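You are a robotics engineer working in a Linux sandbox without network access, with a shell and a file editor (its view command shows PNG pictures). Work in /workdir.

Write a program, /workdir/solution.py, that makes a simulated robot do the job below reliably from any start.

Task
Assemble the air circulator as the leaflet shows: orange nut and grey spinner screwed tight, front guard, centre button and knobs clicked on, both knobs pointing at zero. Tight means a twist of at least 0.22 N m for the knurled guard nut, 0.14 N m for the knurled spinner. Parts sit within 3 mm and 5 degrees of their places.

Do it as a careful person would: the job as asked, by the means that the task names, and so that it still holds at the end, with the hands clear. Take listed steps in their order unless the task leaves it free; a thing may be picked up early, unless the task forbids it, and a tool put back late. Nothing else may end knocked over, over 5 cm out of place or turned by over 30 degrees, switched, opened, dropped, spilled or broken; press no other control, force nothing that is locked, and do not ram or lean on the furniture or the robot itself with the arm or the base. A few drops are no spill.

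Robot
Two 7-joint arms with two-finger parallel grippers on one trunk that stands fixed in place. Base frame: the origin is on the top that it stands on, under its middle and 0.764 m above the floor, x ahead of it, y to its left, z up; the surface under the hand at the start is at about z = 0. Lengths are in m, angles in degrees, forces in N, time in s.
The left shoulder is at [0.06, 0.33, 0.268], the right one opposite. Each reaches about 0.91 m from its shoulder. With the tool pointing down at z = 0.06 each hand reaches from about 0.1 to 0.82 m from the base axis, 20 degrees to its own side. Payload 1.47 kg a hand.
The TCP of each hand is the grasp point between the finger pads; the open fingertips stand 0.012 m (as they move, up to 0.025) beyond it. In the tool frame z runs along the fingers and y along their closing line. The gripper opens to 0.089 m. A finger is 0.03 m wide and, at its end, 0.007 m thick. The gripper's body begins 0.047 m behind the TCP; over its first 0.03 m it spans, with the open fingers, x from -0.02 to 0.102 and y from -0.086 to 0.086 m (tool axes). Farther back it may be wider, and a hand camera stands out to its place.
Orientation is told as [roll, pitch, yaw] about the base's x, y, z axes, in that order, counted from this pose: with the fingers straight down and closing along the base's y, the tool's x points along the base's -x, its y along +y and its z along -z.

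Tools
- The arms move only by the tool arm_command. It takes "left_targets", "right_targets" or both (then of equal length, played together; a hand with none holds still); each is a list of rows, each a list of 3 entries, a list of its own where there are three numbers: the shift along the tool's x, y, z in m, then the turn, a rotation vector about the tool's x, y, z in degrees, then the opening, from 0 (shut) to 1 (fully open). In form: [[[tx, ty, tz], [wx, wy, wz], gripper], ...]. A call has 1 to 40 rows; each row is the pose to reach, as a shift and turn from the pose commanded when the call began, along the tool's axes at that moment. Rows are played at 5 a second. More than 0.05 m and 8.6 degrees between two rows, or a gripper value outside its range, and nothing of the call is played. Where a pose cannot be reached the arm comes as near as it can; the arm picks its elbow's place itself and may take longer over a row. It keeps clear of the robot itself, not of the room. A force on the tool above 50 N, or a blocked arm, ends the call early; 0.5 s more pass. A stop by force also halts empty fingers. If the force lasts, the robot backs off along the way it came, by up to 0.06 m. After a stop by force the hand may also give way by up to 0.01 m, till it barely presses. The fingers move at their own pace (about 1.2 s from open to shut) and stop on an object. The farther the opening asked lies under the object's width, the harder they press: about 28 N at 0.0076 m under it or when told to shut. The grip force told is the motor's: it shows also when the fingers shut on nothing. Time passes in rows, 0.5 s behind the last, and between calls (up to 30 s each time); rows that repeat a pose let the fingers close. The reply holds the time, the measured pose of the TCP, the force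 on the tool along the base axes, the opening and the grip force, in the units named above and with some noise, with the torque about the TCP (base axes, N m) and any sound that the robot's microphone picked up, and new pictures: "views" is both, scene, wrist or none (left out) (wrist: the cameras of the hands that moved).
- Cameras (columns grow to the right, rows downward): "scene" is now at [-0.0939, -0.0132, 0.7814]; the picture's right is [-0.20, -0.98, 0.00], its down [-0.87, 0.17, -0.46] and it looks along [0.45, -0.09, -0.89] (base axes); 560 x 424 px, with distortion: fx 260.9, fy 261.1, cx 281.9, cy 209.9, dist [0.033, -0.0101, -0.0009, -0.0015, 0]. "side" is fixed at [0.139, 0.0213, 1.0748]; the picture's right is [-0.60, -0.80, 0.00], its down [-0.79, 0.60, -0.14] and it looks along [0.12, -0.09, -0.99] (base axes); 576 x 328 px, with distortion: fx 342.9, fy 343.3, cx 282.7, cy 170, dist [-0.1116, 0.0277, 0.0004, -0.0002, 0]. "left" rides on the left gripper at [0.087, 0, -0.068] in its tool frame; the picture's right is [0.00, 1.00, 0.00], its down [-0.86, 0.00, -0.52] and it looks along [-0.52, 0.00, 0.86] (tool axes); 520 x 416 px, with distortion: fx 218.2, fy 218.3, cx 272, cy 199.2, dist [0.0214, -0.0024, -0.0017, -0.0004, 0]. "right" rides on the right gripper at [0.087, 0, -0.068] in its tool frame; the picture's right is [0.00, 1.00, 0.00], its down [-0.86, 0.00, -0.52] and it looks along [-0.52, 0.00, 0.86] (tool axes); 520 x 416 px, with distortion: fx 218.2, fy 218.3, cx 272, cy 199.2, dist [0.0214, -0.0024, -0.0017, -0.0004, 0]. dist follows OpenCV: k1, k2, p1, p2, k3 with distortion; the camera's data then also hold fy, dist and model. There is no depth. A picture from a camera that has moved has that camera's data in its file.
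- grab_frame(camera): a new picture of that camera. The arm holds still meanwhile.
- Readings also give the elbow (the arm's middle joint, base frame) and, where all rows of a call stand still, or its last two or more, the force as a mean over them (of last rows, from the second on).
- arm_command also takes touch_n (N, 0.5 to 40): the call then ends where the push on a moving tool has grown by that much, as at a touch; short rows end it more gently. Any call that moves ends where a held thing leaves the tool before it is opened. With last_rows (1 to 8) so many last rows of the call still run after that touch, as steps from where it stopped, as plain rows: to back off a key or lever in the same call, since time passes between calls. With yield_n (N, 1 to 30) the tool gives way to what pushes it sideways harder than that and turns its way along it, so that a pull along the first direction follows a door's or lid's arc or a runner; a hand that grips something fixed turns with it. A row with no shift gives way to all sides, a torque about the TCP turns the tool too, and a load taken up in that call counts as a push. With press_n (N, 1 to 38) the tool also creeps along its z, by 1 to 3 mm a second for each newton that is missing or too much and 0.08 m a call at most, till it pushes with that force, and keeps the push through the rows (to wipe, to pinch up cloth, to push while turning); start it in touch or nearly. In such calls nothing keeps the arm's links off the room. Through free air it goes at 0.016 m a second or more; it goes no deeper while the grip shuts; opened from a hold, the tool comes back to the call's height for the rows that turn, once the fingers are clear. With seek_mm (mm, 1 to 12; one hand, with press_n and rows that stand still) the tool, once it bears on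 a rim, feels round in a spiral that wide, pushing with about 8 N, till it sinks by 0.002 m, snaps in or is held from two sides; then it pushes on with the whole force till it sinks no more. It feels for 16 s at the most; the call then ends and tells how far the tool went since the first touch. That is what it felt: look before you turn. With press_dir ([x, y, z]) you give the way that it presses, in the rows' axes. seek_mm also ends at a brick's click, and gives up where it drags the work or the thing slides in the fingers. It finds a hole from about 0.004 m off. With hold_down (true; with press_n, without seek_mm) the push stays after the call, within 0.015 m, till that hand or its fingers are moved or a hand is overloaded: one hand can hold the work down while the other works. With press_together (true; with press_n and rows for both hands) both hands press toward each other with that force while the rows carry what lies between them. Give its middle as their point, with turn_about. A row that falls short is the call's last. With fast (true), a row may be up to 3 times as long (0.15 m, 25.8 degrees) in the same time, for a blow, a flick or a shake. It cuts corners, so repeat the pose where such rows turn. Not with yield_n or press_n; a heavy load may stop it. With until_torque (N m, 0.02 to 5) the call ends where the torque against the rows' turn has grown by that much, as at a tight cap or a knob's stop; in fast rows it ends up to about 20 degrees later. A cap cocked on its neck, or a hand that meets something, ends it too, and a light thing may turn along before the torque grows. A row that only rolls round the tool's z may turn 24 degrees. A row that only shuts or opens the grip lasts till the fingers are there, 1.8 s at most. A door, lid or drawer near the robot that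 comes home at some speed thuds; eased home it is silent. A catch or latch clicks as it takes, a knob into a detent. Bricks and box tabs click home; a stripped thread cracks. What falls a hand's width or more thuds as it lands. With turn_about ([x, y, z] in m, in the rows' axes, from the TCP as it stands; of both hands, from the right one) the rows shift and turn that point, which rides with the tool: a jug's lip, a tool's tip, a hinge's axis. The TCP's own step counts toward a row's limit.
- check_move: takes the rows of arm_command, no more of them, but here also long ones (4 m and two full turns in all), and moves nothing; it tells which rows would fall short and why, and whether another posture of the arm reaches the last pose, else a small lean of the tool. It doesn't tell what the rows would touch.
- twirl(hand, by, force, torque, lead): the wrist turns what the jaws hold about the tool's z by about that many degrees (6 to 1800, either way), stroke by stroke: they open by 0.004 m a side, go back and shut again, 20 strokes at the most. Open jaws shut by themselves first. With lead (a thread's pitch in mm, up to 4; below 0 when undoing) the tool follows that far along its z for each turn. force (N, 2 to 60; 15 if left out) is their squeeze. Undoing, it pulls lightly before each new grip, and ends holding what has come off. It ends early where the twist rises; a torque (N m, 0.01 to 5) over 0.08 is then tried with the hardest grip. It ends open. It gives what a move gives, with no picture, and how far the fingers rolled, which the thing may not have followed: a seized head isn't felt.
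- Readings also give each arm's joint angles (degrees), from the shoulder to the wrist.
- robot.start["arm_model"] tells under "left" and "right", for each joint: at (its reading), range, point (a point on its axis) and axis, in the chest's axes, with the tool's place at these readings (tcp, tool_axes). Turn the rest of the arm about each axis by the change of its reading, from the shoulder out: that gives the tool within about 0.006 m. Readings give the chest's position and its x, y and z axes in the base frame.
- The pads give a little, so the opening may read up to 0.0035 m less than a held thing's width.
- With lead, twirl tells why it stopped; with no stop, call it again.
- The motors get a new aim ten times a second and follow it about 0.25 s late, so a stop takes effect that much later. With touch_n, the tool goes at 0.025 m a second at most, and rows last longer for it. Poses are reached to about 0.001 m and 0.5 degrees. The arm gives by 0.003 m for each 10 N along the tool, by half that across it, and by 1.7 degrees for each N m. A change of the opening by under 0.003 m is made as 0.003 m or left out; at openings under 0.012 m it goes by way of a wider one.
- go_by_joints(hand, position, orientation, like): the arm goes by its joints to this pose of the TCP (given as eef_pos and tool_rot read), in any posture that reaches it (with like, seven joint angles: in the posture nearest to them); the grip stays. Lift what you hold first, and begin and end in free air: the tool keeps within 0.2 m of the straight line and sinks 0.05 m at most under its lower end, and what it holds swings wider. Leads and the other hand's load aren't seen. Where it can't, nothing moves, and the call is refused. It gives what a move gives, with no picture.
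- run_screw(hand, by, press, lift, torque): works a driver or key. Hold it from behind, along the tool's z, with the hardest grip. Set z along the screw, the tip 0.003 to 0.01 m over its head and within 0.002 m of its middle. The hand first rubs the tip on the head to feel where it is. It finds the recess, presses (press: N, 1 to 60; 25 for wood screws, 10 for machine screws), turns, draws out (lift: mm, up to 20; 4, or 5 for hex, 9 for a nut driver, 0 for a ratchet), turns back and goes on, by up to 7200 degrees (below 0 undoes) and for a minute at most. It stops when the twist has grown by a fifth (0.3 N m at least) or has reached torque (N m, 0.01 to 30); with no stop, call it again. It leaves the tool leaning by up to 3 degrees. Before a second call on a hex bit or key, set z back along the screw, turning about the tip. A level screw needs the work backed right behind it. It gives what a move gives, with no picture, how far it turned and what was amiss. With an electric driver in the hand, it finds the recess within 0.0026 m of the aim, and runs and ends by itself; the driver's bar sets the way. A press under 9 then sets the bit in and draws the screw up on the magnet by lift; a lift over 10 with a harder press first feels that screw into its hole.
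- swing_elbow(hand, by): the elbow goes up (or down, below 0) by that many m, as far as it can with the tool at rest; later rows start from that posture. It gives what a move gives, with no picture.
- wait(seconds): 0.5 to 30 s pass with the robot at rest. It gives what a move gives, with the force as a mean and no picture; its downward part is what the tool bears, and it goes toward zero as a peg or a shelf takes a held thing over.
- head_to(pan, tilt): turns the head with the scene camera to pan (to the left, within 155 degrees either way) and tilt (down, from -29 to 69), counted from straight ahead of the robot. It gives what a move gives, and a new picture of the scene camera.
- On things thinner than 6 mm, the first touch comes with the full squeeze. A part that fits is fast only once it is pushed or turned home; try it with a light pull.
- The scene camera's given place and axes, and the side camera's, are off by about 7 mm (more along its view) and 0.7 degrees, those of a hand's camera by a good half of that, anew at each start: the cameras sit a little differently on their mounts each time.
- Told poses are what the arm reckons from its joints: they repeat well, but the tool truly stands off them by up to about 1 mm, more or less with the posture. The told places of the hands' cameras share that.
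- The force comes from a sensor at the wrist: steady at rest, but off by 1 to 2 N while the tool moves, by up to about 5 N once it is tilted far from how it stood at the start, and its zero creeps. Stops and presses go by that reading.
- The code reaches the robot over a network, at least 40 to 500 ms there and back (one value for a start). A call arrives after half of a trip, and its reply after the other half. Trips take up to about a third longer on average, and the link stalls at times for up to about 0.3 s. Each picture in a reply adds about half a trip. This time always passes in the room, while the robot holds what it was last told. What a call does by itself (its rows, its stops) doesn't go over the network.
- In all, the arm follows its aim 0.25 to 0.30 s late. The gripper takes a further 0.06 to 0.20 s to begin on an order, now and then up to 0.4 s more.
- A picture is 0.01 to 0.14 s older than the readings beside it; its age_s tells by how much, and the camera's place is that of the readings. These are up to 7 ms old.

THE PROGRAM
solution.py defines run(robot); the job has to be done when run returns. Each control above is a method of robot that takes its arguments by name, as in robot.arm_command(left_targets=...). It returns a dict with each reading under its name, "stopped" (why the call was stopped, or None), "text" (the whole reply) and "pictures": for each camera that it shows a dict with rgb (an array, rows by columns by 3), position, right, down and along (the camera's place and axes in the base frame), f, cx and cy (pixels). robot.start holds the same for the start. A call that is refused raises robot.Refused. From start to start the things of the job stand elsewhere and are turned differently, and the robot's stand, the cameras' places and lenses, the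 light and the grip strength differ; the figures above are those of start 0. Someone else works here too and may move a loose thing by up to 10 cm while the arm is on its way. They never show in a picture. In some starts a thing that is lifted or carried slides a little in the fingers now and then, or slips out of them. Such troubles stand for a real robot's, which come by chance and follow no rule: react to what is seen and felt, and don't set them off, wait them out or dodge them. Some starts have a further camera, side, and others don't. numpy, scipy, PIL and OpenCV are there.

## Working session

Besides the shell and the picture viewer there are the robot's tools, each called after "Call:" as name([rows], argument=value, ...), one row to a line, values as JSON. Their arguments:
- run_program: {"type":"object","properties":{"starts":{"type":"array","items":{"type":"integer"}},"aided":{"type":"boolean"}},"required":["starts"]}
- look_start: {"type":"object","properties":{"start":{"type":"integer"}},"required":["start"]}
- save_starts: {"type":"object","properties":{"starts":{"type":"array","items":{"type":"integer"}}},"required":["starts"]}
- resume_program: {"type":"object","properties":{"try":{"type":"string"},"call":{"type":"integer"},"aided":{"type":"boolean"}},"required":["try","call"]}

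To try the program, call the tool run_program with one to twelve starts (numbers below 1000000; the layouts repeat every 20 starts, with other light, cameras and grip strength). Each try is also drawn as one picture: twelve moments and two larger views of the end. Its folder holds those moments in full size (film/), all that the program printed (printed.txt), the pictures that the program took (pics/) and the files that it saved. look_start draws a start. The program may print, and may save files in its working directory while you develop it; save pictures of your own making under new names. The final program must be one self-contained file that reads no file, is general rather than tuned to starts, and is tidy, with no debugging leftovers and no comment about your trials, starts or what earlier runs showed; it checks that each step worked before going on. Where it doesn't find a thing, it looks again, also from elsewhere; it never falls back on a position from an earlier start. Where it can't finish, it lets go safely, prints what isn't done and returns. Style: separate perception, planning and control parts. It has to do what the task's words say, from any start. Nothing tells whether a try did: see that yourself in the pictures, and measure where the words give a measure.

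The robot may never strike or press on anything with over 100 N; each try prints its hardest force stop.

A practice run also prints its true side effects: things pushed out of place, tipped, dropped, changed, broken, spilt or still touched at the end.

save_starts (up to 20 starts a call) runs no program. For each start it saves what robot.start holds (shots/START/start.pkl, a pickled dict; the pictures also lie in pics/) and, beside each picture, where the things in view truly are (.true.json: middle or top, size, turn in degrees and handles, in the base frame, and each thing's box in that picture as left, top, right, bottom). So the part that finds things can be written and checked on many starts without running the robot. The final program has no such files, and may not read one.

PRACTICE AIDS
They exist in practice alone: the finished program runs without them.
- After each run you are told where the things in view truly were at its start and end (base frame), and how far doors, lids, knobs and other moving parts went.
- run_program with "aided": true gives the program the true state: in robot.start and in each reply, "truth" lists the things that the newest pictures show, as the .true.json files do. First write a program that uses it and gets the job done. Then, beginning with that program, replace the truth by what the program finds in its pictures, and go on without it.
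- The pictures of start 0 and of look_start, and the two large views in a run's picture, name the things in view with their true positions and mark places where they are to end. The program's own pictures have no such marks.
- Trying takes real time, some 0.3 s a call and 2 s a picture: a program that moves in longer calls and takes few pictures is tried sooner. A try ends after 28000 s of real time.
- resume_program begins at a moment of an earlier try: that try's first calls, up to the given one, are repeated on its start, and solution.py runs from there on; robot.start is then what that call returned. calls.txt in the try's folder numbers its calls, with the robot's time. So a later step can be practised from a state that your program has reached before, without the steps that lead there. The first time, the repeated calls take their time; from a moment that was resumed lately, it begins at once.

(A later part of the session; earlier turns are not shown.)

```bash
cd /workdir; cat src/44_planner.py src/34_stray.py
```

```text
@dataclass(frozen=True)
class Grip:
    """How a part sits in the hand as it is put down; foot runs from the TCP to the point under it, x along the heading."""
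    part: Part
    lean: float
    foot: np.ndarray
    turn: float = 0.0     # the part's yaw, counted from the heading
    tilt: float = 0.0     # its tilt toward the heading
    swing: float = 0.0    # by how much more it and the hand are tilted as it is picked up

    @classmethod
    def nominal(cls, part, lean, side=0.0, along=None, tilt=0.0):
        """The grip with the part's axis crossing the fingertips at this distance from their middle."""
        along, slope = 0.005 * np.sign(lean) if along is None else along, np.sin(np.radians(lean))
        fingers = Pose(np.zeros(3), 0.0, lean).axes @ [along, 0.0, fingertip(part.width)]
        height = part.tips + 0.015 * abs(slope) - along * slope
        return cls(part, lean, fingers + [0.0, side * part.rim_grip, -height], tilt=tilt)

    @classmethod
    def turning(cls, part, tilt, first, last):
        """The grip that turns a part with this tilt toward upright as the hand goes from one lean to another.

        It is as deep as the fingertips clear the ground before and after.
        """
        def depth(lean):
            return fingertip(part.width) * unit(lean)[0] + 0.015 * abs(unit(lean)[1]) + 0.002

        swing = first - last
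        tilt = np.sign(swing) * tilt - swing
        before, after = part.half_height(tilt + swing) - depth(first), part.half_height(tilt) - depth(last)
        along = (after * unit(swing)[0] - before) / unit(swing)[1]
        return cls(part, last, np.array([along, 0.0, -depth(last)]), tilt=tilt, swing=swing)

    @property
    def settles(self):
        """The tilt with which the part comes to rest once it is let go."""
        return 90.0 * round(self.tilt / 90.0)

    def taken(self, pose, place):
        """The grip that comes about on an upright part with the hand in this pose; the jaws centre it between them."""
        along, _, height = about_z(-pose.heading) @ (place.position - pose.position)
        return replace(self, lean=pose.lean, foot=np.array([along, self.foot[1], height]),
                       turn=wrap(place.yaw - pose.heading))

    def pose(self, foot, heading):
        return Pose(foot - about_z(heading) @ self.foot, heading, self.lean)

    def pose_on(self, place, heading):
        """The pose that takes the part where and as it lies."""
        part, swing = self.part, wrap(place.tilt_toward(heading) - self.tilt)
        if part.small:
            point, from_foot = part.height / 2 * UP, part.half_height(self.tilt) * UP
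        else:
            point = from_foot = np.array([0.0, -self.foot[1], part.tips])
        held = place.position + place.tip.apply(about_z(heading) @ point)
        return Pose(held - tipping(swing, heading).apply(about_z(heading) @ (self.foot + from_foot)),
                    heading, self.lean + swing)

    def misfit(self, place, heading):
        """What speaks against taking the part at this heading: the jaws would have to twist it."""
        sideways = np.degrees(np.arcsin(np.clip(abs(place.axes[:, 2] @ unit(heading + 90.0)), 0.0, 1.0)))
        beyond = wrap(place.tilt_toward(heading) - self.tilt - self.swing)
        fits = sideways < (35.0 if self.part.small else 15.0) and abs(beyond) < (25.0 if self.swing else 60.0)
        return (sideways / 15.0) ** 2 if fits else np.inf

    def place(self, pose):
        return Place(pose.position + about_z(pose.heading) @ self.foot, pose.heading + self.turn)

    def points(self):
        """The part's hull, in the tool frame."""
        hull = tipping(self.tilt, 0.0).apply(self.part.hull() - self.part.height / 2 * UP)
        return (hull + self.part.half_height(self.tilt) * UP + self.foot) @ Pose(np.zeros(3), 0.0, self.lean).axes


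@dataclass(frozen=True)
class Plan:
    arm: Arm
    grip: Grip
    opening: float
    pick_heading: float
    put_heading: float
    cost: float


@cache
def empty_hand_points(opening):
    return np.vstack([block_points(faces, 0.0105 if faces[0][0] > 0.0 else 0.016)
                      for faces in finger_blocks(opening) + BODY_BLOCKS[1:]])


def hand_points(opening, grip=None):
    return empty_hand_points(opening) if grip is None else np.vstack([empty_hand_points(opening), grip.points()])


def clearance(poses, points, solids, shifts=np.zeros((1, 1, 3)), enough=0.025):
    """For each pose, and over these shifts of it, the least distance from tool points to solids."""
    cloud = np.array([pose.position + points @ pose.axes.T for pose in poses])[:, None] + shifts[:, :, None]
    cloud = cloud.reshape(len(poses), -1, 3)
    room = np.full(len(poses), enough)
    middle = cloud.mean((0, 1))
    spread = np.linalg.norm((cloud - middle)[..., :2], axis=2).max()
    heights = cloud[..., 2].min(0)
    for solid in solids:
        if solid.level_gap(middle) < spread + enough:
            room = np.minimum(room, solid.distance(cloud[:, heights < solid.top + enough]).min(1, initial=enough))
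    return room


class Planner:
    """Chooses the hand, the grip and the headings with which a part is taken and put."""

    HEADINGS = np.arange(0.0, 360.0, 10.0)
    LEANS = (0.0, 7.0, -7.0, 13.0, -13.0, 19.0, -19.0, 26.0, -26.0)
    STEEP_LEANS = (33.0, -35.0, -45.0, -57.0)    # as far as the camera and the body clear the ground

    def __init__(self, arms, scene):
        self.arms, self.scene = arms, scene

    def reachable(self, arm, poses, solids=()):
        """Whether the arm gets to each pose, with the hand and the forearm clear of the robot and of these solids."""
        joints, fine = arm.solve(poses)
        tcp, tool, links, _ = arm.forward(joints)
        camera, back, wrist, elbow = tcp + 0.1 * tool[..., 0], tcp - 0.25 * tool[..., 2], links[:, 5], links[:, 3]
        other = next(other for other in self.arms if other is not arm)
        for points, column, room in ((tcp, other.base, 0.25), (camera, other.base, 0.19), (back, other.base, 0.2),
                                     (camera, arm.base, 0.14), (back, HEAD_COLUMN, 0.15)):
            fine &= np.linalg.norm((points - column)[:, :2], axis=1) > room
        for solid in solids:
            fine &= solid.distance(np.linspace(wrist, elbow, 6)).min(0) > 0.055
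        return fine

    def costs(self, arm, poses, opening, solids, along_tool):
        """What speaks against each pose and the way to it; infinite where it cannot be used."""
        ways = np.array([-pose.axes[:, 2] if along_tool else UP for pose in poses])
        steep = any(pose.steep for pose in poses)
        above = [replace(pose.shifted(0.10 * way), lean=share * pose.lean)
                 for share in ((1.0, 0.5, 0.0) if steep else (1.0,)) for pose, way in zip(poses, ways)]
        usable = np.flatnonzero(self.reachable(arm, poses + above, solids if steep else ()).reshape(-1, len(poses)).all(0))
        costs = np.full(len(poses), np.inf)
        if len(usable):
            points = hand_points(opening)
            lowest = min(pose.position[2] + (points @ pose.axes[2]).min() for pose in poses)
            shifts = (ways[usable, None] * np.array([[0.0], [0.025], [0.06], [0.10], [0.10]])
                      + np.outer([0.0, 0.0, 0.0, 0.0, 0.06], UP))
            room = clearance([poses[k] for k in usable], points, [solid for solid in solids if solid.top > lowest], shifts)
            roll = np.array([arm.roll(poses[k]) for k in usable])
            snags = np.array([sum(map(poses[k].resembles, self.scene.snags)) for k in usable])
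            stretch = max(arm.radius(poses[0].position) - 0.5, 0.0)
            cost = 3.0 * ramp(room, 0.02, 0.0) ** 2 + 0.2 * (roll / 90.0) ** 2 + 8.0 * stretch + 2.0 * snags
            costs[usable] = np.where(room > 0.0025, cost, np.inf)
        return costs

    def pick_costs(self, arm, grip, place, opening, solids):
        """For each heading, what speaks against picking a part up with this grip."""
        poses = [grip.pose_on(place, heading) for heading in self.HEADINGS]
        costs = np.array([grip.misfit(place, pose.heading) if -66.0 < pose.lean < 38.0 else np.inf for pose in poses])
        fitting = np.flatnonzero(np.isfinite(costs))
        if len(fitting):
            costs[fitting] += self.costs(arm, [poses[k] for k in fitting], opening, solids, True)
        return costs

    def put_costs(self, arm, grip, foot, solids, turn=0.0):
        """For each heading, turned by this much, what speaks against putting a part down with this grip."""
        return self.costs(arm, [grip.pose(foot, heading + turn) for heading in self.HEADINGS],
                          grip.part.width + 0.016, solids, False)

    @staticmethod
    def burden(lean):
        return 0.0 if lean == 0 else 0.6 + abs(lean) / 15.0

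    def mounting(self, item, place=None):
        """The plan that takes an item from its place to the stand as it will be by its turn, or None."""
        place, part, best = place or item.place, item.part, None
        solids, seat = self.scene.solids(item, ahead=True), self.scene.target(item, part.seat)
        turn = wrap(self.scene.stand.yaw - place.yaw) if part is KNOB else 0.0
        for lean, arm, side in product(self.LEANS[:1] if part.lead else self.LEANS, self.arms, part.sides):
            if best is not None and best.cost <= self.burden(lean):
                break
            grip = Grip.nominal(part, lean, side)
            picks = self.pick_costs(arm, grip, place, part.opening, solids)
            if np.isfinite(picks).any():
                puts = self.put_costs(arm, grip, seat, solids, turn)
                pick, put = [(picks + puts).argmin()] * 2 if part is KNOB else (picks.argmin(), puts.argmin())
                cost = self.burden(lean) + picks[pick] + puts[put]
                if cost < (np.inf if best is None else best.cost):
                    best = Plan(arm, grip, part.opening, self.HEADINGS[pick], self.HEADINGS[put] + turn, cost)
        return best

    def quarter_turns(self, part, tilt):
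        """The grips that bring a part from its side to upright, or from upside down to its side.

        It tips the last bit by itself, except that a dome has to be turned all the way or it rolls back.
        """
        leans = (33.0, -57.0 if tilt == 180 and part is not KNOB else -35.0)
        return [Grip.turning(part, tilt, *leans), Grip.turning(part, tilt, *leans[::-1])]

    def grips(self, item):
        """The grips for an item as it lies, each with what speaks against it, the handiest first."""
        part = item.part
        tilt = 90.0 * round(item.place.tilt / 90.0) if part.small else 0.0
        grips = [(0.0, grip) for grip in self.quarter_turns(part, tilt)] if tilt else []
        leans = self.LEANS + self.STEEP_LEANS[:1 if part.rim_grip else None]
        for lean, side, way in product(leans, part.sides, (1.0, -1.0) if tilt == 90 else (1.0,)):
            for along in (0.005 * np.sign(lean), 0.010, -0.010):
                if along * lean >= 0.0 and (abs(lean) < 30.0 or abs(along) > 0.005):
                    grips.append((self.burden(lean) + 50.0 * abs(along) + 15.0 * bool(tilt),
                                  Grip.nominal(part, lean, side, along, way * tilt)))
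        return sorted(grips, key=lambda option: option[0])

    def picks(self, item, opening, solids):
        """The better ways to pick an item up as it lies, as plans that lack the heading to put it down with."""
        plans = []
        for (burden, grip), arm in product(self.grips(item), self.arms):
            if len(plans) > 3 and burden > plans[0].cost + 1.0 and not plans[0].grip.swing:
                break
            costs = burden + self.pick_costs(arm, grip, item.place, opening, solids)
            if np.isfinite(costs.min()):
                plans.append(Plan(arm, grip, opening, self.HEADINGS[costs.argmin()], None, costs.min()))
                plans.sort(key=lambda plan: plan.cost)
        return plans[:8]

    def strokes(self, part, tilt, spots, solids):
        """The arms and grips that can put a part with this tilt on one of these spots, a quarter nearer to upright."""
        return [(arm, grip) for arm, grip in product(self.arms, self.quarter_turns(part, tilt))
                if any(np.isfinite(self.put_costs(arm, grip, spot, solids)).any() for spot in spots)]

    def turning_costs(self, strokes, tilt, spot, solids):
        """For each heading toward which a part is put down with this tilt, what speaks against its next quarter turn."""
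        costs = np.full(len(self.HEADINGS), np.inf)
        for arm, grip in strokes:
            poses = [grip.pose_on(grip.part.laid(spot, grip.tilt + grip.swing, heading), heading) for heading in self.HEADINGS]
            picks = self.costs(arm, poses, grip.part.opening, solids, True)
            half_turn = len(picks) // 2 if grip.swing * tilt < 0 else 0
            costs = np.minimum(costs, picks.min() if abs(tilt) == 180 else np.roll(picks, half_turn))
        return costs

    def free_spots(self, item, near, count=5, apart=0.035):
        """Spots on the board with room for the part and the fingers, the handiest first."""
        part, scene = item.part, self.scene
        spots = scene.board.grown(-part.radius - 0.02).grid(0.01).reshape(-1, 3)
        room = np.min([solid.level_gap(spots) for solid in scene.solids(item, ahead=True)], 0) - part.radius
        from_bases = np.min([np.linalg.norm((spots - arm.base)[:, :2], axis=1) for arm in self.arms], 0)
        from_shaft = np.linalg.norm(spots - scene.stand.position, axis=1)
        cost = (np.linalg.norm(spots - at_height(near, BOARD_TOP), axis=1) + 0.4 * ramp(room, 0.04, 0.0)
                + 1.0 * ramp(from_bases, 0.25, 0.19) + 0.5 * ramp(from_shaft, 0.18, 0.12))
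        chosen = []
        for index in np.argsort(cost):
            if room[index] > 0.008 and all(level_distance(spots[index], spot) > apart for spot in chosen):
                chosen.append(spots[index])
                if len(chosen) == count:
                    break
        return chosen

    def spots_for(self, item):
        """Free spots near an item, and some all over the board."""
        return self.free_spots(item, item.place.position) + self.free_spots(item, item.place.position, 10, 0.08)[1:]

    def relocation(self, item):
        """For an item that lies awkwardly: how awkwardly it would lie at a better spot, a plan and that spot; or None."""
        part, solids, options = item.part, self.scene.solids(item), []
        bottom = item.place.to_base(part.hull())[:, 2].min()
        higher = [solid for solid in solids if solid.top > bottom + 0.005]
        picks = self.picks(item, part.opening, higher) or self.picks(item, part.width + 0.009, higher)
        spots = self.spots_for(item)
        strokes = cache(lambda tilt: self.strokes(part, tilt, spots, solids))
        for spot in spots:
            plans, turning = [], cache(lambda tilt: self.turning_costs(strokes(abs(tilt)), tilt, spot, solids))
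            for pick in picks:
                if plans and pick.cost > min(plan.cost for plan in plans):
                    break
                costs = pick.cost + self.put_costs(pick.arm, pick.grip, spot, solids)
                if pick.grip.settles:
                    costs += np.minimum(turning(pick.grip.settles), 8.0 if pick.grip.swing else np.inf)
                if np.isfinite(costs.min()):
                    plans.append(replace(pick, put_heading=self.HEADINGS[costs.argmin()], cost=costs.min()))
            if not plans:
                continue
            plan = min(plans, key=lambda plan: plan.cost)
            onward = plan if plan.grip.settles else self.mounting(
                item, Place(spot, item.place.yaw + plan.put_heading - plan.pick_heading))
            options.append((10.0 if onward is None else onward.cost, plan, spot))
            if options[-1][0] < 1.2 or len(options) > 5 and min(option[0] for option in options) < 15.0:
                break
        return min(options, key=lambda option: option[0], default=None)

    def setting_down(self, arm, grip, item):
        """A free spot on the board for a held item and the hand's heading there, or None."""
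        solids, options = self.scene.solids(item), []
        for spot in self.spots_for(item):
            costs = self.put_costs(arm, grip, spot, solids)
            options.append((costs.min(), spot, self.HEADINGS[costs.argmin()]))
            if costs.min() < 1.0:
                break
        cost, *option = min(options, key=lambda option: option[0], default=(np.inf,))
        return option if np.isfinite(cost) else None

    def push(self, arm, item, heading):
        """A pose, near this heading, in which the shut fingertips bear on the middle of an item's top.

        A loose knob may creep round under flat fingertips, so it gets their edge.
        """
        top, solids = self.scene.target(item, item.part.rests + item.part.click_top), self.scene.solids(item)
        for lean in sorted(self.LEANS, key=lambda lean: abs(abs(lean) - (15.0 if item.part is KNOB else 0.0))):
            lowest_edge = np.array([0.013 * np.sign(lean), 0.0, fingertip(0.0)])
            poses = [Pose(top, heading + turn, lean) for turn in self.HEADINGS]
            poses = [pose.shifted(-pose.axes @ lowest_edge) for pose in poses]
            costs = self.costs(arm, poses, 0.0, solids, False) + np.abs(wrap(self.HEADINGS)) / 60.0
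            if np.isfinite(costs.min()):
                return poses[costs.argmin()]
        return None

    def transit_height(self, poses, points, solids, lowest):
        """The lowest height of the TCP, from this one up, at which it passes through these poses clear of everything."""
        ground = BOARD_TOP + 0.015 - min((points @ pose.axes[2]).min() for pose in poses)
        for z in np.arange(max(lowest, ground), 0.42, 0.015):
            if clearance([pose.at(z) for pose in poses], points, solids).min() > 0.024:
                return z
        return 0.42

    def low_way(self, poses, points, solids):
        """Level stretches through these poses, each as its last pose: first upward, then downward, and all low."""
        lowest = min(poses[0].position[2], poses[-1].position[2])
        needed = [self.transit_height(pair, points, solids, lowest) for pair in zip(poses, poses[1:])]
        needed[0], needed[-1] = max(needed[0], poses[0].position[2]), max(needed[-1], poses[-1].position[2])
        heights = np.minimum(np.maximum.accumulate(needed), np.maximum.accumulate(needed[::-1])[::-1])
        stretches = []
        for pose, z in zip(poses[1:], heights):
            if not stretches or np.ptp([z] + [passed.position[2] for passed in stretches[-1]]) > 0.02:
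                stretches.append([])
            stretches[-1].append(pose.at(z))
        return [stretch[-1].at(max(pose.position[2] for pose in stretch)) for stretch in stretches]

    def way_out(self, pose, points, solids):
        """The first pose, going back along the tool, from which the way straight up is no tighter."""
        upward = np.outer(np.arange(0.0, 0.16, 0.02), UP)[None]
        for back in (0.0, 0.03, 0.06):
            out = pose.backed(back)
            if clearance([out], points, solids, upward)[0] > min(0.008, 0.9 * clearance([out], points, solids)[0]):
                return out
        return pose.backed(0.10)

    def viewpoint(self, arm, point, roll):
        """A pose over this point, or as near to it as the arm gets upright."""
        azimuth = arm.azimuth(point)
        shifts = sorted(np.arange(-0.3, 0.31, 0.02), key=abs)
        poses = [Pose(point + shift * unit(azimuth), azimuth + roll) for shift in shifts]
        fine = self.reachable(arm, poses) & [0.22 < arm.radius(pose.position) < 0.58 for pose in poses]
        return poses[fine.argmax()]


def blob_map(view, looks, grid, cell):
    """How much it looks, at each point of a level grid, like a blob of the part's colour that stands out."""
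    pixels, (inner, outer) = view.project(grid), looks.radii
    colour, seen, tones = (view.sample(image, pixels) for image in (
        view.map(looks.edges[0].colour), view.clear, view.map("tones")))
    disc, ring = ring_kernel((0.0, inner), cell), ring_kernel((outer, outer + 0.007), cell)
    contrast = np.linalg.norm(cv2.filter2D(tones, -1, disc) - cv2.filter2D(tones, -1, ring), axis=2)
    alone = 1.0 - 0.6 * cv2.filter2D(colour, -1, ring)
    return cv2.filter2D(colour * seen, -1, disc) * alone * np.tanh(contrast / 0.3)


def blobs(views, part, area, count):
    """The points over an area, at any height, round which most views show a blob like this part."""
    cell = max(0.003, part.looks.radii[0] / 8)
    grid = np.array([area.grid(cell) + z * UP for z in np.arange(0.0, 0.21, 0.007)])
    best = np.array([np.sort([blob_map(view, part.looks, layer, cell) for view in views], 0)[-3:] for layer in grid])
    score = best.mean(1) * (best[:, -2] > 0.2)
    points = []
    while len(points) < count and score.max() > 0.0:
        peak = np.unravel_index(score.argmax(), score.shape)
        near = np.linalg.norm((grid - grid[peak]) * (1.0, 1.0, 0.4), axis=3) < part.looks.radii[1]
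        points.append(grid[near & (score > 0.95 * score[peak])].mean(0))
        score[near] = 0.0
    return points


def silhouettes(view, profile, feet, axes, count):
    """For each place of a body of rings, its outline in the picture as a polygon."""
    ray = feet.mean(0) - view.origin
    across = np.cross(view.axes[:, 1], ray)
    angles = np.linspace(0.0, 2 * np.pi, count, endpoint=False)[:, None]
    normals = normalised(np.cos(angles) * across + np.sin(angles) * np.cross(normalised(ray), across))
    along = (axes @ normals.T)[..., None]
    radii, heights = np.array(profile).T
    ring = (along * heights + np.sqrt(1.0 - along ** 2) * radii).argmax(2)[..., None]
    spokes = normalised(normals - along * axes[:, None])
    return view.project(feet[:, None] + heights[ring] * axes[:, None] + radii[ring] * spokes)


def evenly(polygons):
    """The same polygons, with their corners spread evenly round them."""
    count, size = polygons.shape[:2]
    loops, starts = np.concatenate([polygons, polygons[:, :1]], 1), 2.0 * np.arange(count)[:, None]
    runs = np.cumsum(np.linalg.norm(np.diff(loops, axis=1, prepend=loops[:, :1]), axis=2), 1)
    runs = starts + runs / np.maximum(runs[:, -1:], 1e-9)
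    return np.dstack([np.interp(starts + np.arange(size) / size, runs.ravel(), loops[..., k].ravel()) for k in (0, 1)])


def edge_match(view, part, feet, axes, blur):
    """For each place, the lengths of the part's edges that show within some pixels, and that should show."""
    layers = np.dstack([view.map("tones"), view.clear])
    matched, expected = np.zeros((2, len(feet)))
    for edge in part.looks.edges:
        corners = evenly(silhouettes(view, edge.profile, feet, axes, int(16 + 500 * edge.profile[0][0])))
        sides = np.roll(corners, -1, 1) - corners
        middles, step = corners + sides / 2, blur * normalised(sides)[..., ::-1] * (1, -1)
        inside, outside = (view.sample(layers, middles + way) for way in (-step, step))
        if edge.kind == "bore":
            shows = ramp((outside - inside)[..., :3].mean(2), 0.03, 0.3)
            facing = ramp(edge.face * np.sum(normalised(view.origin - feet) * axes, 1), 0.1, 0.4)
        else:
            body = middles + (1.5 if edge.kind == "hole" else -1.5) * step
            shows = (np.tanh(np.linalg.norm((inside - outside)[..., :3], axis=2) / 0.3)
                     * (0.2 + 0.8 * view.sample(view.map(edge.colour), body)))
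            facing = ramp(edge.face * axes[:, 2], 0.3, 0.8) if edge.face else 1.0
        length = np.linalg.norm(sides, axis=2) * inside[..., 3] * outside[..., 3]
        matched += facing * edge.weight * np.sum(length * shows, 1)
        expected += facing * edge.weight * length.sum(1)
    return np.array([matched, expected]) * view.pixel_size(feet.mean(0))


def laid_down(part, middles, axes, ground):
    """These places of a part, each changed to the nearest way in which it can rest on flat ground."""
    upward = np.round(axes[:, 2] / 1.3) if part.small else np.sign(axes[:, 2])
    level = normalised(axes * (1.0, 1.0, 0.0)) + 0.07 * UP
    heights = np.choose(upward.astype(int), [part.radius, part.looks.middle, part.height - part.looks.middle], mode="wrap")
    return (np.column_stack([middles[:, :2], ground + heights]),
            normalised(np.where(upward[:, None], upward[:, None] * UP, level)))


def examine(views, part, point, ground=None):
    """The place of a part near this point, at rest on the ground or else in any attitude, by a random search."""
    random = np.random.default_rng(0)
    middles, axes = np.tile(point, (100, 1)), normalised(random.normal(size=(100, 3)))
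    for spread in np.geomspace(1.0, 0.05, 12):
        middles, axes = (np.vstack([best] + [best + random.normal(0.0, size * spread, best.shape) for _ in range(19)])
                         for best, size in ((middles, 0.005), (axes, 0.3)))
        axes = normalised(axes)
        if ground is not None:
            middles, axes = laid_down(part, middles, axes, ground)
        feet = middles - part.looks.middle * axes
        matched, expected = sum(edge_match(view, part, feet, axes, 1.0 + 3.0 * spread) for view in views)
        ranks = np.argsort(0.4 * expected - matched)
        kinds = np.unique(np.round(2.0 * axes[ranks]), axis=0, return_index=True)[1]
        best = ranks[np.union1d(np.arange(30), np.sort(kinds)[:30])]
        middles, axes = middles[best], axes[best]
    return Place(feet[best[0]], 0.0, Rotation.align_vectors(axes[:1], [UP])[0],
                 float(matched[best[0]] / max(expected[best[0]], 8 * part.radius)))
```

```bash
cd /workdir; cat src/20_kit.py src/15_gripper.py; cat dev/hooks.py dev/rs.py
```

```text
# ---------------------------------------------------------------------------------------------
# The kit. Each part's frame has its origin at the middle of its foot; the stand's lies under the
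# shaft, with x pointing from the knobs to the motor, which is the way to the dials' zero.
# ---------------------------------------------------------------------------------------------

@dataclass(frozen=True)
class Outline:
    """A convex edge of a part; the channel is higher inside it (sense 1) or outside (sense -1)."""
    points: np.ndarray
    channel: str
    contrast: float
    sense: float = 1.0
    hole: bool = False
    cover: np.ndarray = None    # corners of a body that may hide it

    def shifted(self, shift):
        return replace(self, points=self.points + shift)


@dataclass(frozen=True)
class Band:
    """A ring round a part's axis, and the shares of a colour there that count as none and as all."""
    colour: str
    z: float
    radii: tuple
    shares: tuple = (0.3, 1.0)


@dataclass(frozen=True)
class Edge:
    """The silhouette of some rings (radius, height) of a part."""
    colour: str
    profile: tuple
    face: int = 0        # it lies on the top (1) or on the foot (-1), and shows only where that is turned up
    kind: str = "rim"    # the colour lies inside a rim and round a hole; a bore is dark
    weight: float = 1.0


@dataclass(frozen=True)
class Looks:
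    """How a part shows however it lies: as a blob of colour round a point on its axis, and by its edges."""
    middle: float    # height of that point over the foot
    radii: tuple     # within which the first edge's colour shows, and beyond which it does not
    edges: tuple


@dataclass(frozen=True, eq=False)
class Part:
    name: str
    body: tuple              # cylinders (radius, bottom, top, perhaps a bore) that enclose it
    bands: tuple
    outlines: tuple
    looks: Looks = None
    width: float = 0.0       # between the fingers
    opening: float = 0.0     # of the fingers as they come down
    tips: float = 0.0        # height of the fingertips over the foot in the grip
    rim_grip: float = 0.0    # from the axis to the grip, if it is taken by its wall
    meets: float = 0.0       # height of its foot over the stand's where the two can first touch,
    rests: float = 0.0       # where it rests when put on loosely,
    seat: float = 0.0        # and where it is home
    click_top: float = 0.0   # for a push fit: height of the face to push on
    grip_push: float = 17.0  # and the hardest push that the grip on it bears
    lead: float = 0.0        # for a thread: its pitch in mm
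    twist: float = 0.0       # and the torque to tighten it with, in N m

    @property
    def radius(self):
        return max(cylinder[0] for cylinder in self.body)

    @property
    def height(self):
        return max(cylinder[2] for cylinder in self.body)

    @property
    def colour(self):
        return self.looks.edges[0].colour

    @property
    def lies_loose(self):
        return not self.lead and not self.click_top

    @property
    def small(self):
        """Whether it fits between the fingers as a whole."""
        return 2 * self.radius < FULL_OPENING

    @property
    def sides(self):
        """The sides of the hand on which its axis can lie in the grip."""
        return (1.0, -1.0) if self.rim_grip else (0.0,)

    def half_height(self, tilt):
        """The height of its middle where it touches the ground with this tilt."""
        return self.radius * abs(unit(tilt)[1]) + self.height / 2 * abs(unit(tilt)[0])

    def middle(self, place):
        return place.to_base(self.looks.middle * UP)

    def laid(self, spot, tilt, heading, yaw=0.0):
        """Its place where it rests on a spot, tilted this far toward a heading."""
        tip = tipping(tilt, heading)
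        return Place(spot + self.half_height(tilt) * UP - tip.apply(self.height / 2 * UP), yaw, tip)

    def turned_over(self, place):
        return replace(place, position=place.to_base(self.height * UP), tip=place.tip * tipping(180.0, 0.0))

    def hull(self):
        return np.vstack([rings((radius, bottom), (radius, top))[::4] for radius, bottom, top, *_ in self.body])


def rings(*profile):
    return np.array([r * unit(angle) + z * UP for r, z in profile for angle in range(0, 360, 5)])


def plate(back, front, side, corner, heights):
    centres = [(front - corner, side - corner), (back + corner, side - corner),
               (back + corner, corner - side), (front - corner, corner - side)]
    return np.array([at_height(centre, z) + corner * unit(90 * quarter + angle) for z in heights
                     for quarter, centre in enumerate(centres) for angle in range(0, 91, 10)])


BOARD_TOP, BOARD_HALF = 0.009, np.array([0.17, 0.38])
STAND_BACK, STAND_FRONT, STAND_SIDE, STAND_DECK = -0.1312, 0.055, 0.064, 0.028
PINS = (np.array([-0.1071, 0.0311, 0.0]), np.array([-0.1071, -0.0311, 0.0]))

STAND = Part(
    "stand", ((0.042, 0.0, 0.090), (0.0165, 0.090, 0.108), (0.005, 0.108, 0.146)),
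    (Band("white", 0.107, (0.006, 0.014), (0.2, 0.9)), Band("teal", 0.09, (0.026, 0.036), (0.4, 1.0))),
    (Outline(plate(STAND_BACK, STAND_FRONT, STAND_SIDE, 0.023, (0.0238, 0.0128)), "cool", 0.08),
     Outline(rings((0.016, 0.1063), (0.0163, 0.090)), "red", 0.08)))
KNOB = Part(
    "knob", ((0.0135, 0.0, 0.017),),
    (Band("white", 0.016, (0.0, 0.011)), Band("wood", 0.012, (0.020, 0.026))),
    (Outline(rings((0.0134, 0.0155), (0.0115, 0.017)), "pale", 0.15),),
    Looks(0.0085, (0.009, 0.019), (
        Edge("white", ((0.0134, 0.0), (0.0134, 0.0155), (0.0115, 0.017))), Edge("white", ((0.0128, 0.0165),), 1),
        Edge("white", ((0.0134, 0.0),), -1), Edge("white", ((0.0033, 0.0),), -1, "bore", 3.0))),
    width=0.0265, opening=0.050, tips=0.0025, meets=0.036, rests=0.0297, seat=0.0285, click_top=0.017,
    grip_push=0.0)
REAR_GUARD = Part(
    "rear guard", ((0.076, 0.0, 0.003), (0.0835, 0.003, 0.046, 0.077)),
    (Band("white", 0.003, (0.020, 0.031)), Band("wood", 0.0, (0.0, 0.012), (0.1, 0.8)),
     Band("white", 0.046, (0.078, 0.084), (0.1, 0.8)), Band("wood", 0.01, (0.040, 0.070), (-0.2, 0.3))),
    (Outline(rings((0.0175, 0.003)), "pale", 0.15, -1, True), Outline(rings((0.0337, 0.003)), "pale", 0.15),
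     Outline(rings((0.0828, 0.046)), "pale", 0.15)),
    Looks(0.002, (0.033, 0.040), (
        Edge("white", ((0.0337, 0.0), (0.0337, 0.003))), Edge("white", ((0.0175, 0.002),), 0, "hole"),
        Edge("white", ((0.0828, 0.041), (0.0828, 0.046))))),
    width=0.0045, opening=0.030, tips=0.035, rim_grip=0.081, meets=0.146, rests=0.090, seat=0.090)
NUT = Part(
    "guard nut", ((0.026, 0.0, 0.012),),
    (Band("orange", 0.012, (0.018, 0.025), (0.2, 1.0)), Band("orange", 0.012, (0.0, 0.010), (0.8, 0.0)),
     Band("orange", 0.012, (0.034, 0.040), (0.6, 0.0))),
    (Outline(rings((0.026, 0.012)), "warm", 0.05), Outline(rings((0.0168, 0.012)), "warm", 0.05, -1, True)),
    Looks(0.006, (0.026, 0.032), (
        Edge("orange", ((0.026, 0.0), (0.026, 0.012))), Edge("orange", ((0.0168, 0.012),), 1, "hole"),
        Edge("orange", ((0.0168, 0.0),), -1, "hole"))),
    width=0.052, opening=0.072, tips=0.002, meets=0.146, rests=0.100, seat=0.093, lead=1.2, twist=0.33)
ROTOR = Part(
    "rotor", ((0.067, 0.0, 0.019), (0.020, 0.0, 0.026)),
    (Band("blue", 0.026, (0.007, 0.019), (0.2, 1.0)), Band("blue", 0.015, (0.030, 0.055), (0.2, 0.7)),
     Band("blue", 0.015, (0.070, 0.082), (0.4, 0.0))),
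    (Outline(rings((0.004, 0.026)), "pale", 0.15, -1, True), Outline(rings((0.0197, 0.026)), "pale", 0.08)),
    Looks(0.012, (0.060, 0.072), (
        Edge("blue", ((0.066, 0.013),), weight=0.5), Edge("blue", ((0.0197, 0.026),), 1),
        Edge("blue", ((0.004, 0.026),), 1, "bore", 5.0))),
    width=0.040, opening=0.060, tips=0.020, meets=0.146, rests=0.109, seat=0.109)
SPINNER = Part(
    "spinner", ((0.015, 0.0, 0.020),),
    (Band("dark", 0.015, (0.0, 0.011)), Band("wood", 0.010, (0.022, 0.028))),
    (Outline(rings((0.015, 0.001), (0.0151, 0.012), (0.011, 0.0172), (0.005, 0.0195)), "red", 0.04, -1),),
    Looks(0.009, (0.010, 0.020), (
        Edge("dark", ((0.015, 0.0), (0.015, 0.012), (0.011, 0.0172), (0.005, 0.0195))),
        Edge("dark", ((0.0043, 0.0),), -1, "bore", 3.0))),
    width=0.0297, opening=0.055, tips=0.0055, meets=0.146, rests=0.140, seat=0.135, lead=1.0, twist=0.20)
FRONT_GUARD = Part(
    "front guard", ((0.0885, 0.0, 0.037), (0.024, 0.0, 0.048), (0.005, 0.0, 0.058)),
    (Band("white", 0.048, (0.0, 0.021)), Band("teal", 0.008, (0.080, 0.088), (0.05, 0.55)),
     Band("wood", 0.03, (0.045, 0.070), (-0.3, 0.25))),
    (Outline(rings((0.0239, 0.0475)), "pale", 0.1), Outline(rings((0.0877, 0.001), (0.0877, 0.011)), "warm", 0.05, -1)),
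    Looks(0.046, (0.022, 0.030), (
        Edge("white", ((0.024, 0.038), (0.024, 0.048))), Edge("white", ((0.024, 0.048),), 1),
        Edge("teal", ((0.0877, 0.0), (0.0877, 0.011))))),
    width=0.048, opening=0.064, tips=0.038, meets=0.137, rests=0.130, seat=0.129, click_top=0.058,
    grip_push=38.0)
BUTTON = Part(
    "centre button", ((0.019, 0.0, 0.015),),
    (Band("orange", 0.011, (0.0, 0.015)), Band("orange", 0.011, (0.026, 0.032), (0.5, 0.0))),
    (Outline(rings((0.0191, 0.0098), (0.011, 0.0135)), "warm", 0.05),),
    Looks(0.007, (0.012, 0.024), (
        Edge("orange", ((0.0191, 0.0), (0.0191, 0.0098), (0.011, 0.0135))),
        Edge("orange", ((0.005, 0.0),), -1, "bore", 3.0))),
    width=0.0375, opening=0.060, tips=0.0025, meets=0.187, rests=0.1795, seat=0.178, click_top=0.015)


# The gripper, in the tool frame.

FULL_OPENING = 0.089


def fingertip(opening):
    """How far the fingertips stand beyond the TCP; they swing on an arc as they shut."""
    return 0.055 * np.sqrt(1.0 - ((opening / 2 - 0.009) / 0.055) ** 2) - 0.030


# Blocks that enclose it, each as two end faces (z, x from, x to, y from, y to): the palm, the body,
# the wrist, the box on its back, the camera and the camera's rod.
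BODY_BLOCKS = [((-0.047, -0.022, 0.022, -0.046, 0.046), (-0.075, -0.036, 0.036, -0.050, 0.050)),
               ((-0.075, -0.032, 0.032, -0.052, 0.052), (-0.200, -0.040, 0.040, -0.052, 0.052)),
               ((-0.200, -0.060, 0.060, -0.060, 0.060), (-0.300, -0.075, 0.075, -0.075, 0.075)),
               ((-0.082, -0.059, -0.030, -0.018, 0.018), (-0.122, -0.059, -0.030, -0.018, 0.018)),
               ((-0.060, 0.076, 0.102, -0.015, 0.015), (-0.105, 0.076, 0.114, -0.015, 0.015)),
               ((-0.090, 0.070, 0.090, -0.007, 0.007), (-0.130, 0.035, 0.055, -0.007, 0.007))]


def finger_blocks(opening):
    """The blocks of the palm and the fingers, which are those that the hand's camera sees."""
    inner, tip = opening / 2, fingertip(opening)
    blocks = BODY_BLOCKS[:1]
    for side in (-1, 1):
        faces = [(z, -half, half, side * inner, side * (inner + thick)) for z, half, thick in
                 ((tip, 0.015, 0.007), (tip - 0.030, 0.016, 0.013), (tip - 0.050, 0.017, 0.040),
                  (-0.076, 0.017, 0.043))]
        blocks += zip(faces, faces[1:])
    return blocks


def block_points(block, spacing=1.0):
    """Points on the skin of a block."""
    def steps(start, end):
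        return np.linspace(start, end, int(abs(np.subtract(end, start)).max() / spacing) + 2)

    points = []
    for layer, (z, x0, x1, y0, y1) in enumerate(steps(*block)):
        points += [(x, y, z) for x in steps(x0, x1) for y in steps(y0, y1)
                   if layer == 0 or x in (x0, x1) or y in (y0, y1)]
    return np.array(points)


# ---- development hooks ----
import pickle, sys, time, traceback, os
INJECT = {'knob': 0.5, 'rear guard': 0.3, 'guard nut': 0.4, 'rotor': 0.5, 'spinner': 0.7, 'front guard': 0.6, 'centre button': 0.8}; Stuck.patience = 0
np.set_printoptions(precision=4, suppress=True, linewidth=220)
_LOG = open('log.txt', 'w'); _N = [0, 0]; _CUR = {}
def log(*a): print(*a, file=_LOG, flush=True)
_print = print
def print(*a, **k):
    _print(*a, **k)
    if 'file' not in k: log('>>>', *a)
_NAMES = set(dir(Assembly)) | {'find', 'look_round', 'shows_seated', 'calibrate', 'inspect_stand', 'locate', 'board_view', 'park', 'travel', 'feel', 'press', 'ease', 'bear_on'}
_NAMES -= {'run', 'advance'}
def _where():
    f = sys._getframe(2); names = []; it = None
    while f:
        n = f.f_code.co_name
        if n in _NAMES: names.append(n)
        if it is None and hasattr(f.f_locals.get('item'), 'part'): it = f.f_locals['item']
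        f = f.f_back
    return (it.part.name.split()[0] if it else '-'), '.'.join(names[::-1][-3:])
_call = Hand.call
def call(self, tool, may_stop=False, **kw):
    w = _where(); _N[0] += 1
    try: return _call(self, tool, may_stop, **kw)
    except Refusal as e:
        log('   REFUSED', tool, e); raise
    finally:
        r = self.reading; rows = kw.get(self.side + '_targets')
        extra = [l[:110] for l in r['text'].split('\n') if not l.startswith(('clock', 'left_', 'right_', 'chest', 'head pan', 'left joints', 'right joints', 'taken', 'truth', 'stops so far'))]
        p = self.pose
        log(f"{r['clock']:6.1f} {self.side[0]} {w[0]}:{w[1]} {tool[:6]}{len(rows) if rows else ''}", kw.get('press_n', ''), p.position, f"h{p.heading:.1f} l{p.lean:.1f} F{self.read('contact_force').round(1)} Mz{self.read('moment')[2]} g{self.gap} q3 {self.read('joint angles')[2]:.0f}", *extra)
Hand.call = call
class _Spy:
    def __init__(s, robot): s.r = robot; s.last = None; s.n = 0
    def __getattr__(s, k):
        f = getattr(s.r, k)
        if k in ('start', 'Refused'): return f
        def g(**kw):
            s.n += 1; r = f(**kw)
            if k == 'grab_frame': s.last = r
            return r
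        return g
_look = Hand.look
def look(self):
    v = _look(self); w = _where(); _N[1] += 1
    d = dict(v.picture); d.update(hand=self.side, tcp=self.position, axes=self.axes, gap=self.gap, truth=self.robot.last.get('truth'), mount=self.mount.copy(),
                                  grip=None if self.grip is None else (self.grip.part.name, self.grip.lean, self.grip.foot, self.grip.turn), wood=v.wood)
    d['state'] = _state()
    name = f'{_N[1]:03d}_{w[0]}_{w[1].split(".")[-1]}.pkl'; pickle.dump(d, open(name, 'wb')); v.truth = d['truth']; _CUR['view'] = v
    for t in v.truth or []: _CUR.setdefault('truth', {})[t['name']] = t
    t = ''
    if self.grip is not None and d['truth']:
        T = _truth(self.grip.part, self.grip.place(self.pose).position)
        if T: t = f'held est-true {(self.grip.place(self.pose).position - T[0].position) * 1e3} tilt {T[1]} yaw {wrap(self.grip.place(self.pose).yaw - T[0].yaw):.1f}'
    log('       look', name, t); return v
Hand.look = look
def _pl(p): return None if p is None else (p.position, p.yaw, p.tip.as_quat(), p.quality)
def _state():
    job = _JOB[0]; sc = job.scene
    return dict(stand=_pl(sc.stand), board=sc.board and (_pl(sc.board.place), sc.board.half), start={k: v for k, v in _JOB[1].items() if k != 'pictures'},
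                held=None if sc.held is None else sc.items.index(sc.held), working=job.place.hands.index(job.place.working),
                items=[(_pl(i.place), i.lost, i.astray, i.turns, i.mounted) for i in sc.items], moves=[i.moves for i in sc.items],
                hands=[(h.mount.copy(), h.wood, h.opening) for h in job.place.hands])
def _unpl(p): return None if p is None else Place(p[0], p[1], Rotation.from_quat(p[2]), p[3])
def _restore(sc, st):
    sc.stand = _unpl(st['stand']); sc.board = Area(_unpl(st['board'][0]), st['board'][1]); sc.held = None if st['held'] is None else sc.items[st['held']]
    for i, s in zip(sc.items, st['items']): i.place = _unpl(s[0]); i.lost, i.astray, i.turns, i.mounted = s[1:]
_KEY = {'stand': 'motor', 'knob': 'knob', 'rear guard': 'rear fan', 'guard nut': 'nut', 'rotor': 'rotor', 'spinner': 'spinner', 'front guard': 'front fan', 'centre button': 'button'}
def _truth(part, near):
    out = []
    for t in _CUR['view'].truth or []:
        if _KEY[part.name] in t['name']:
            y = t['yaw'] + 90; c = np.array(t['centre'])
            if part.name == 'stand': c = c + 0.038 * unit(y)
            if part.name == 'rotor': c = c + about_z(y) @ [0.0031, 0.0037, 0]
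            out.append((Place(at_height(c, t['foot_top_z'][0]), y), t['tilt'], np.array(t['centre'])))
    return min(out, key=lambda p: level_distance(p[0].position, near), default=None)
def _report(tag, part, p):
    if p is None: return log('       ', tag, 'NONE')
    T = _truth(part, p.position)
    log('       ', tag, p.position, f'yaw {p.yaw:.1f} q{p.quality:.2f}', f'err {((p.position - T[0].position) * 1e3).round(1)} {wrap(p.yaw - T[0].yaw):.1f} tilt {T[1]}' if T else '')
def _stray(tag, part, p):
    c = p.to_base(part.height / 2 * UP); T = _truth(part, c)
    log('       ', tag, part.name, c, f'tilt {p.tilt:.0f} toward {bearing(p.axes[:, 2]):.0f} q{p.quality:.2f}', f'err {((c - T[2]) * 1e3).round(1)} true tilt {T[1]}' if T else 'not in view')
def _wrap(cls, name, after):
    f = getattr(cls, name)
    def g(self, *a, **k):
        r = f(self, *a, **k); after(self, r, *a); return r
    g.__name__ = name; setattr(cls, name, g)
_examine = examine
def examine(views, part, *a):
    p = _examine(views, part, *a); _stray('EXAMINE', part, p); return p
_wrap(Workplace, 'locate', lambda s, r, hand, item, *a: _report('locate', item.part, r))
_wrap(Workplace, 'inspect_stand', lambda s, r, *a: _report('stand', STAND, s.scene.stand))
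_wrap(Workplace, 'find', lambda s, r, item, *a: _stray(f'FOUND lost {item.lost} astray {item.astray}', item.part, item.place))
_wrap(Workplace, 'shows_seated', lambda s, r, *a: log('        seated', r))
_wrap(Workplace, 'calibrate', lambda s, r, hand: (_report('calibrated', STAND, s.scene.stand), log('        mount', hand.mount, r)))
_wrap(Workplace, 'identify', lambda s, r, *a: log('        items', [(i.part.name[:5], None if i.place is None else (i.place.position[:2].round(3).tolist(), round(i.place.quality, 2))) for i in s.scene.loose()]))
def _plan(p): return None if p is None else f'{p.arm.side} lean {p.grip.lean} swing {p.grip.swing} tilt {p.grip.tilt} open {p.opening:.3f} pick {p.pick_heading:.0f} put {p.put_heading:.0f} cost {p.cost:.1f}'
_wrap(Assembly, 'make_handy', lambda s, r, item: log('        PLAN', item.part.name, _plan(r)))
_wrap(Planner, 'relocation', lambda s, r, item: log('        RELOC', item.part.name, r and (round(r[0], 1), _plan(r[1]), r[2])))
_put_on = Assembly.put_on
def put_on(self, hand, item, heading):
    if item.part in (KNOB, FRONT_GUARD): hand.look()
    return _put_on(self, hand, item, heading)
Assembly.put_on = put_on
_wrap(Assembly, 'close_on', lambda s, r, hand, *a: hand.look())
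_advance = Assembly.advance
def advance(self, loose):
    n = self.place.robot.n; pickle.dump(_state(), open(f'state_{n}.pkl', 'wb')); log('        STATE', n)
    return _advance(self, loose)
Assembly.advance = advance
_travel = Workplace.travel
def travel(self, hand, goal):
    name = hand.grip and hand.grip.part.name
    if INJECT.get(name, 0) > 0 and sys._getframe(1).f_code.co_name == 'mount':
        rng = _JOB[2]; chance = INJECT[name]; INJECT[name] -= 1
        if rng.uniform() < chance:
            poses = [hand.pose] + hand.arm.path(hand.pose, goal); ends = self.planner.low_way(poses, *self.outfit(hand))
            p = poses[min(int(rng.uniform(0.2, 1.15) * len(poses)), len(poses) - 1)]
            p = p.at(self.planner.transit_height([p], *self.outfit(hand), 0.0) + rng.uniform(0, 0.04))
            p = replace(p, lean=float(np.clip(p.lean + rng.uniform(-15, 15), -26, 26))).shifted(0.015 * UP)
            _travel(self, hand, p); log('        INJECT', name)
            grip = hand.grip; hand.open(grip.part.width + 0.01); hand.shut(); hand.dropped_at = grip.place(hand.pose)
            raise Slip(f'the {name} was dropped on purpose')
    return _travel(self, hand, goal)
Workplace.travel = travel
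_JOB = []
_init = Assembly.__init__
def init(self, robot):
    if 'arm_model' in robot.start:
        _JOB.extend([self, robot.start, np.random.default_rng(int(abs(robot.start['left_eef_pos'][0]) * 1e4) + int(robot.start['pictures']['scene']['rgb'].sum()))]); return _init(self, robot)
    st = pickle.load(open('/workdir/dev/state.pkl', 'rb')); now = robot.start; robot.start = st['start']
    _JOB.extend([self, st['start'], np.random.default_rng(int(time.time()))]); _init(self, robot); _restore(self.scene, st)
    self.place.working = self.place.hands[st['working']]; self.place.prepare = lambda: None
    for h, s in zip(self.place.hands, st['hands']): h.mount, h.wood, h.opening = s; h.reading = now
    robot.n = st['n']
Assembly.__init__ = init
_run = run
def run(robot):
    t0 = time.process_time(); t1 = time.time()
    try: _run(_Spy(robot))
    except Exception: log(traceback.format_exc()); raise
    finally: _print('cpu %.0f real %.0f calls %d looks %d' % (time.process_time() - t0, time.time() - t1, *_N))
# usage: rs.py RUN N : prepares a resume from STATE N of that run
import sys,pickle
st=pickle.load(open(f'/workdir/runs/{sys.argv[1]}/state_{sys.argv[2]}.pkl','rb')); st['n']=int(sys.argv[2]); pickle.dump(st,open('/workdir/dev/state.pkl','wb'))
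```

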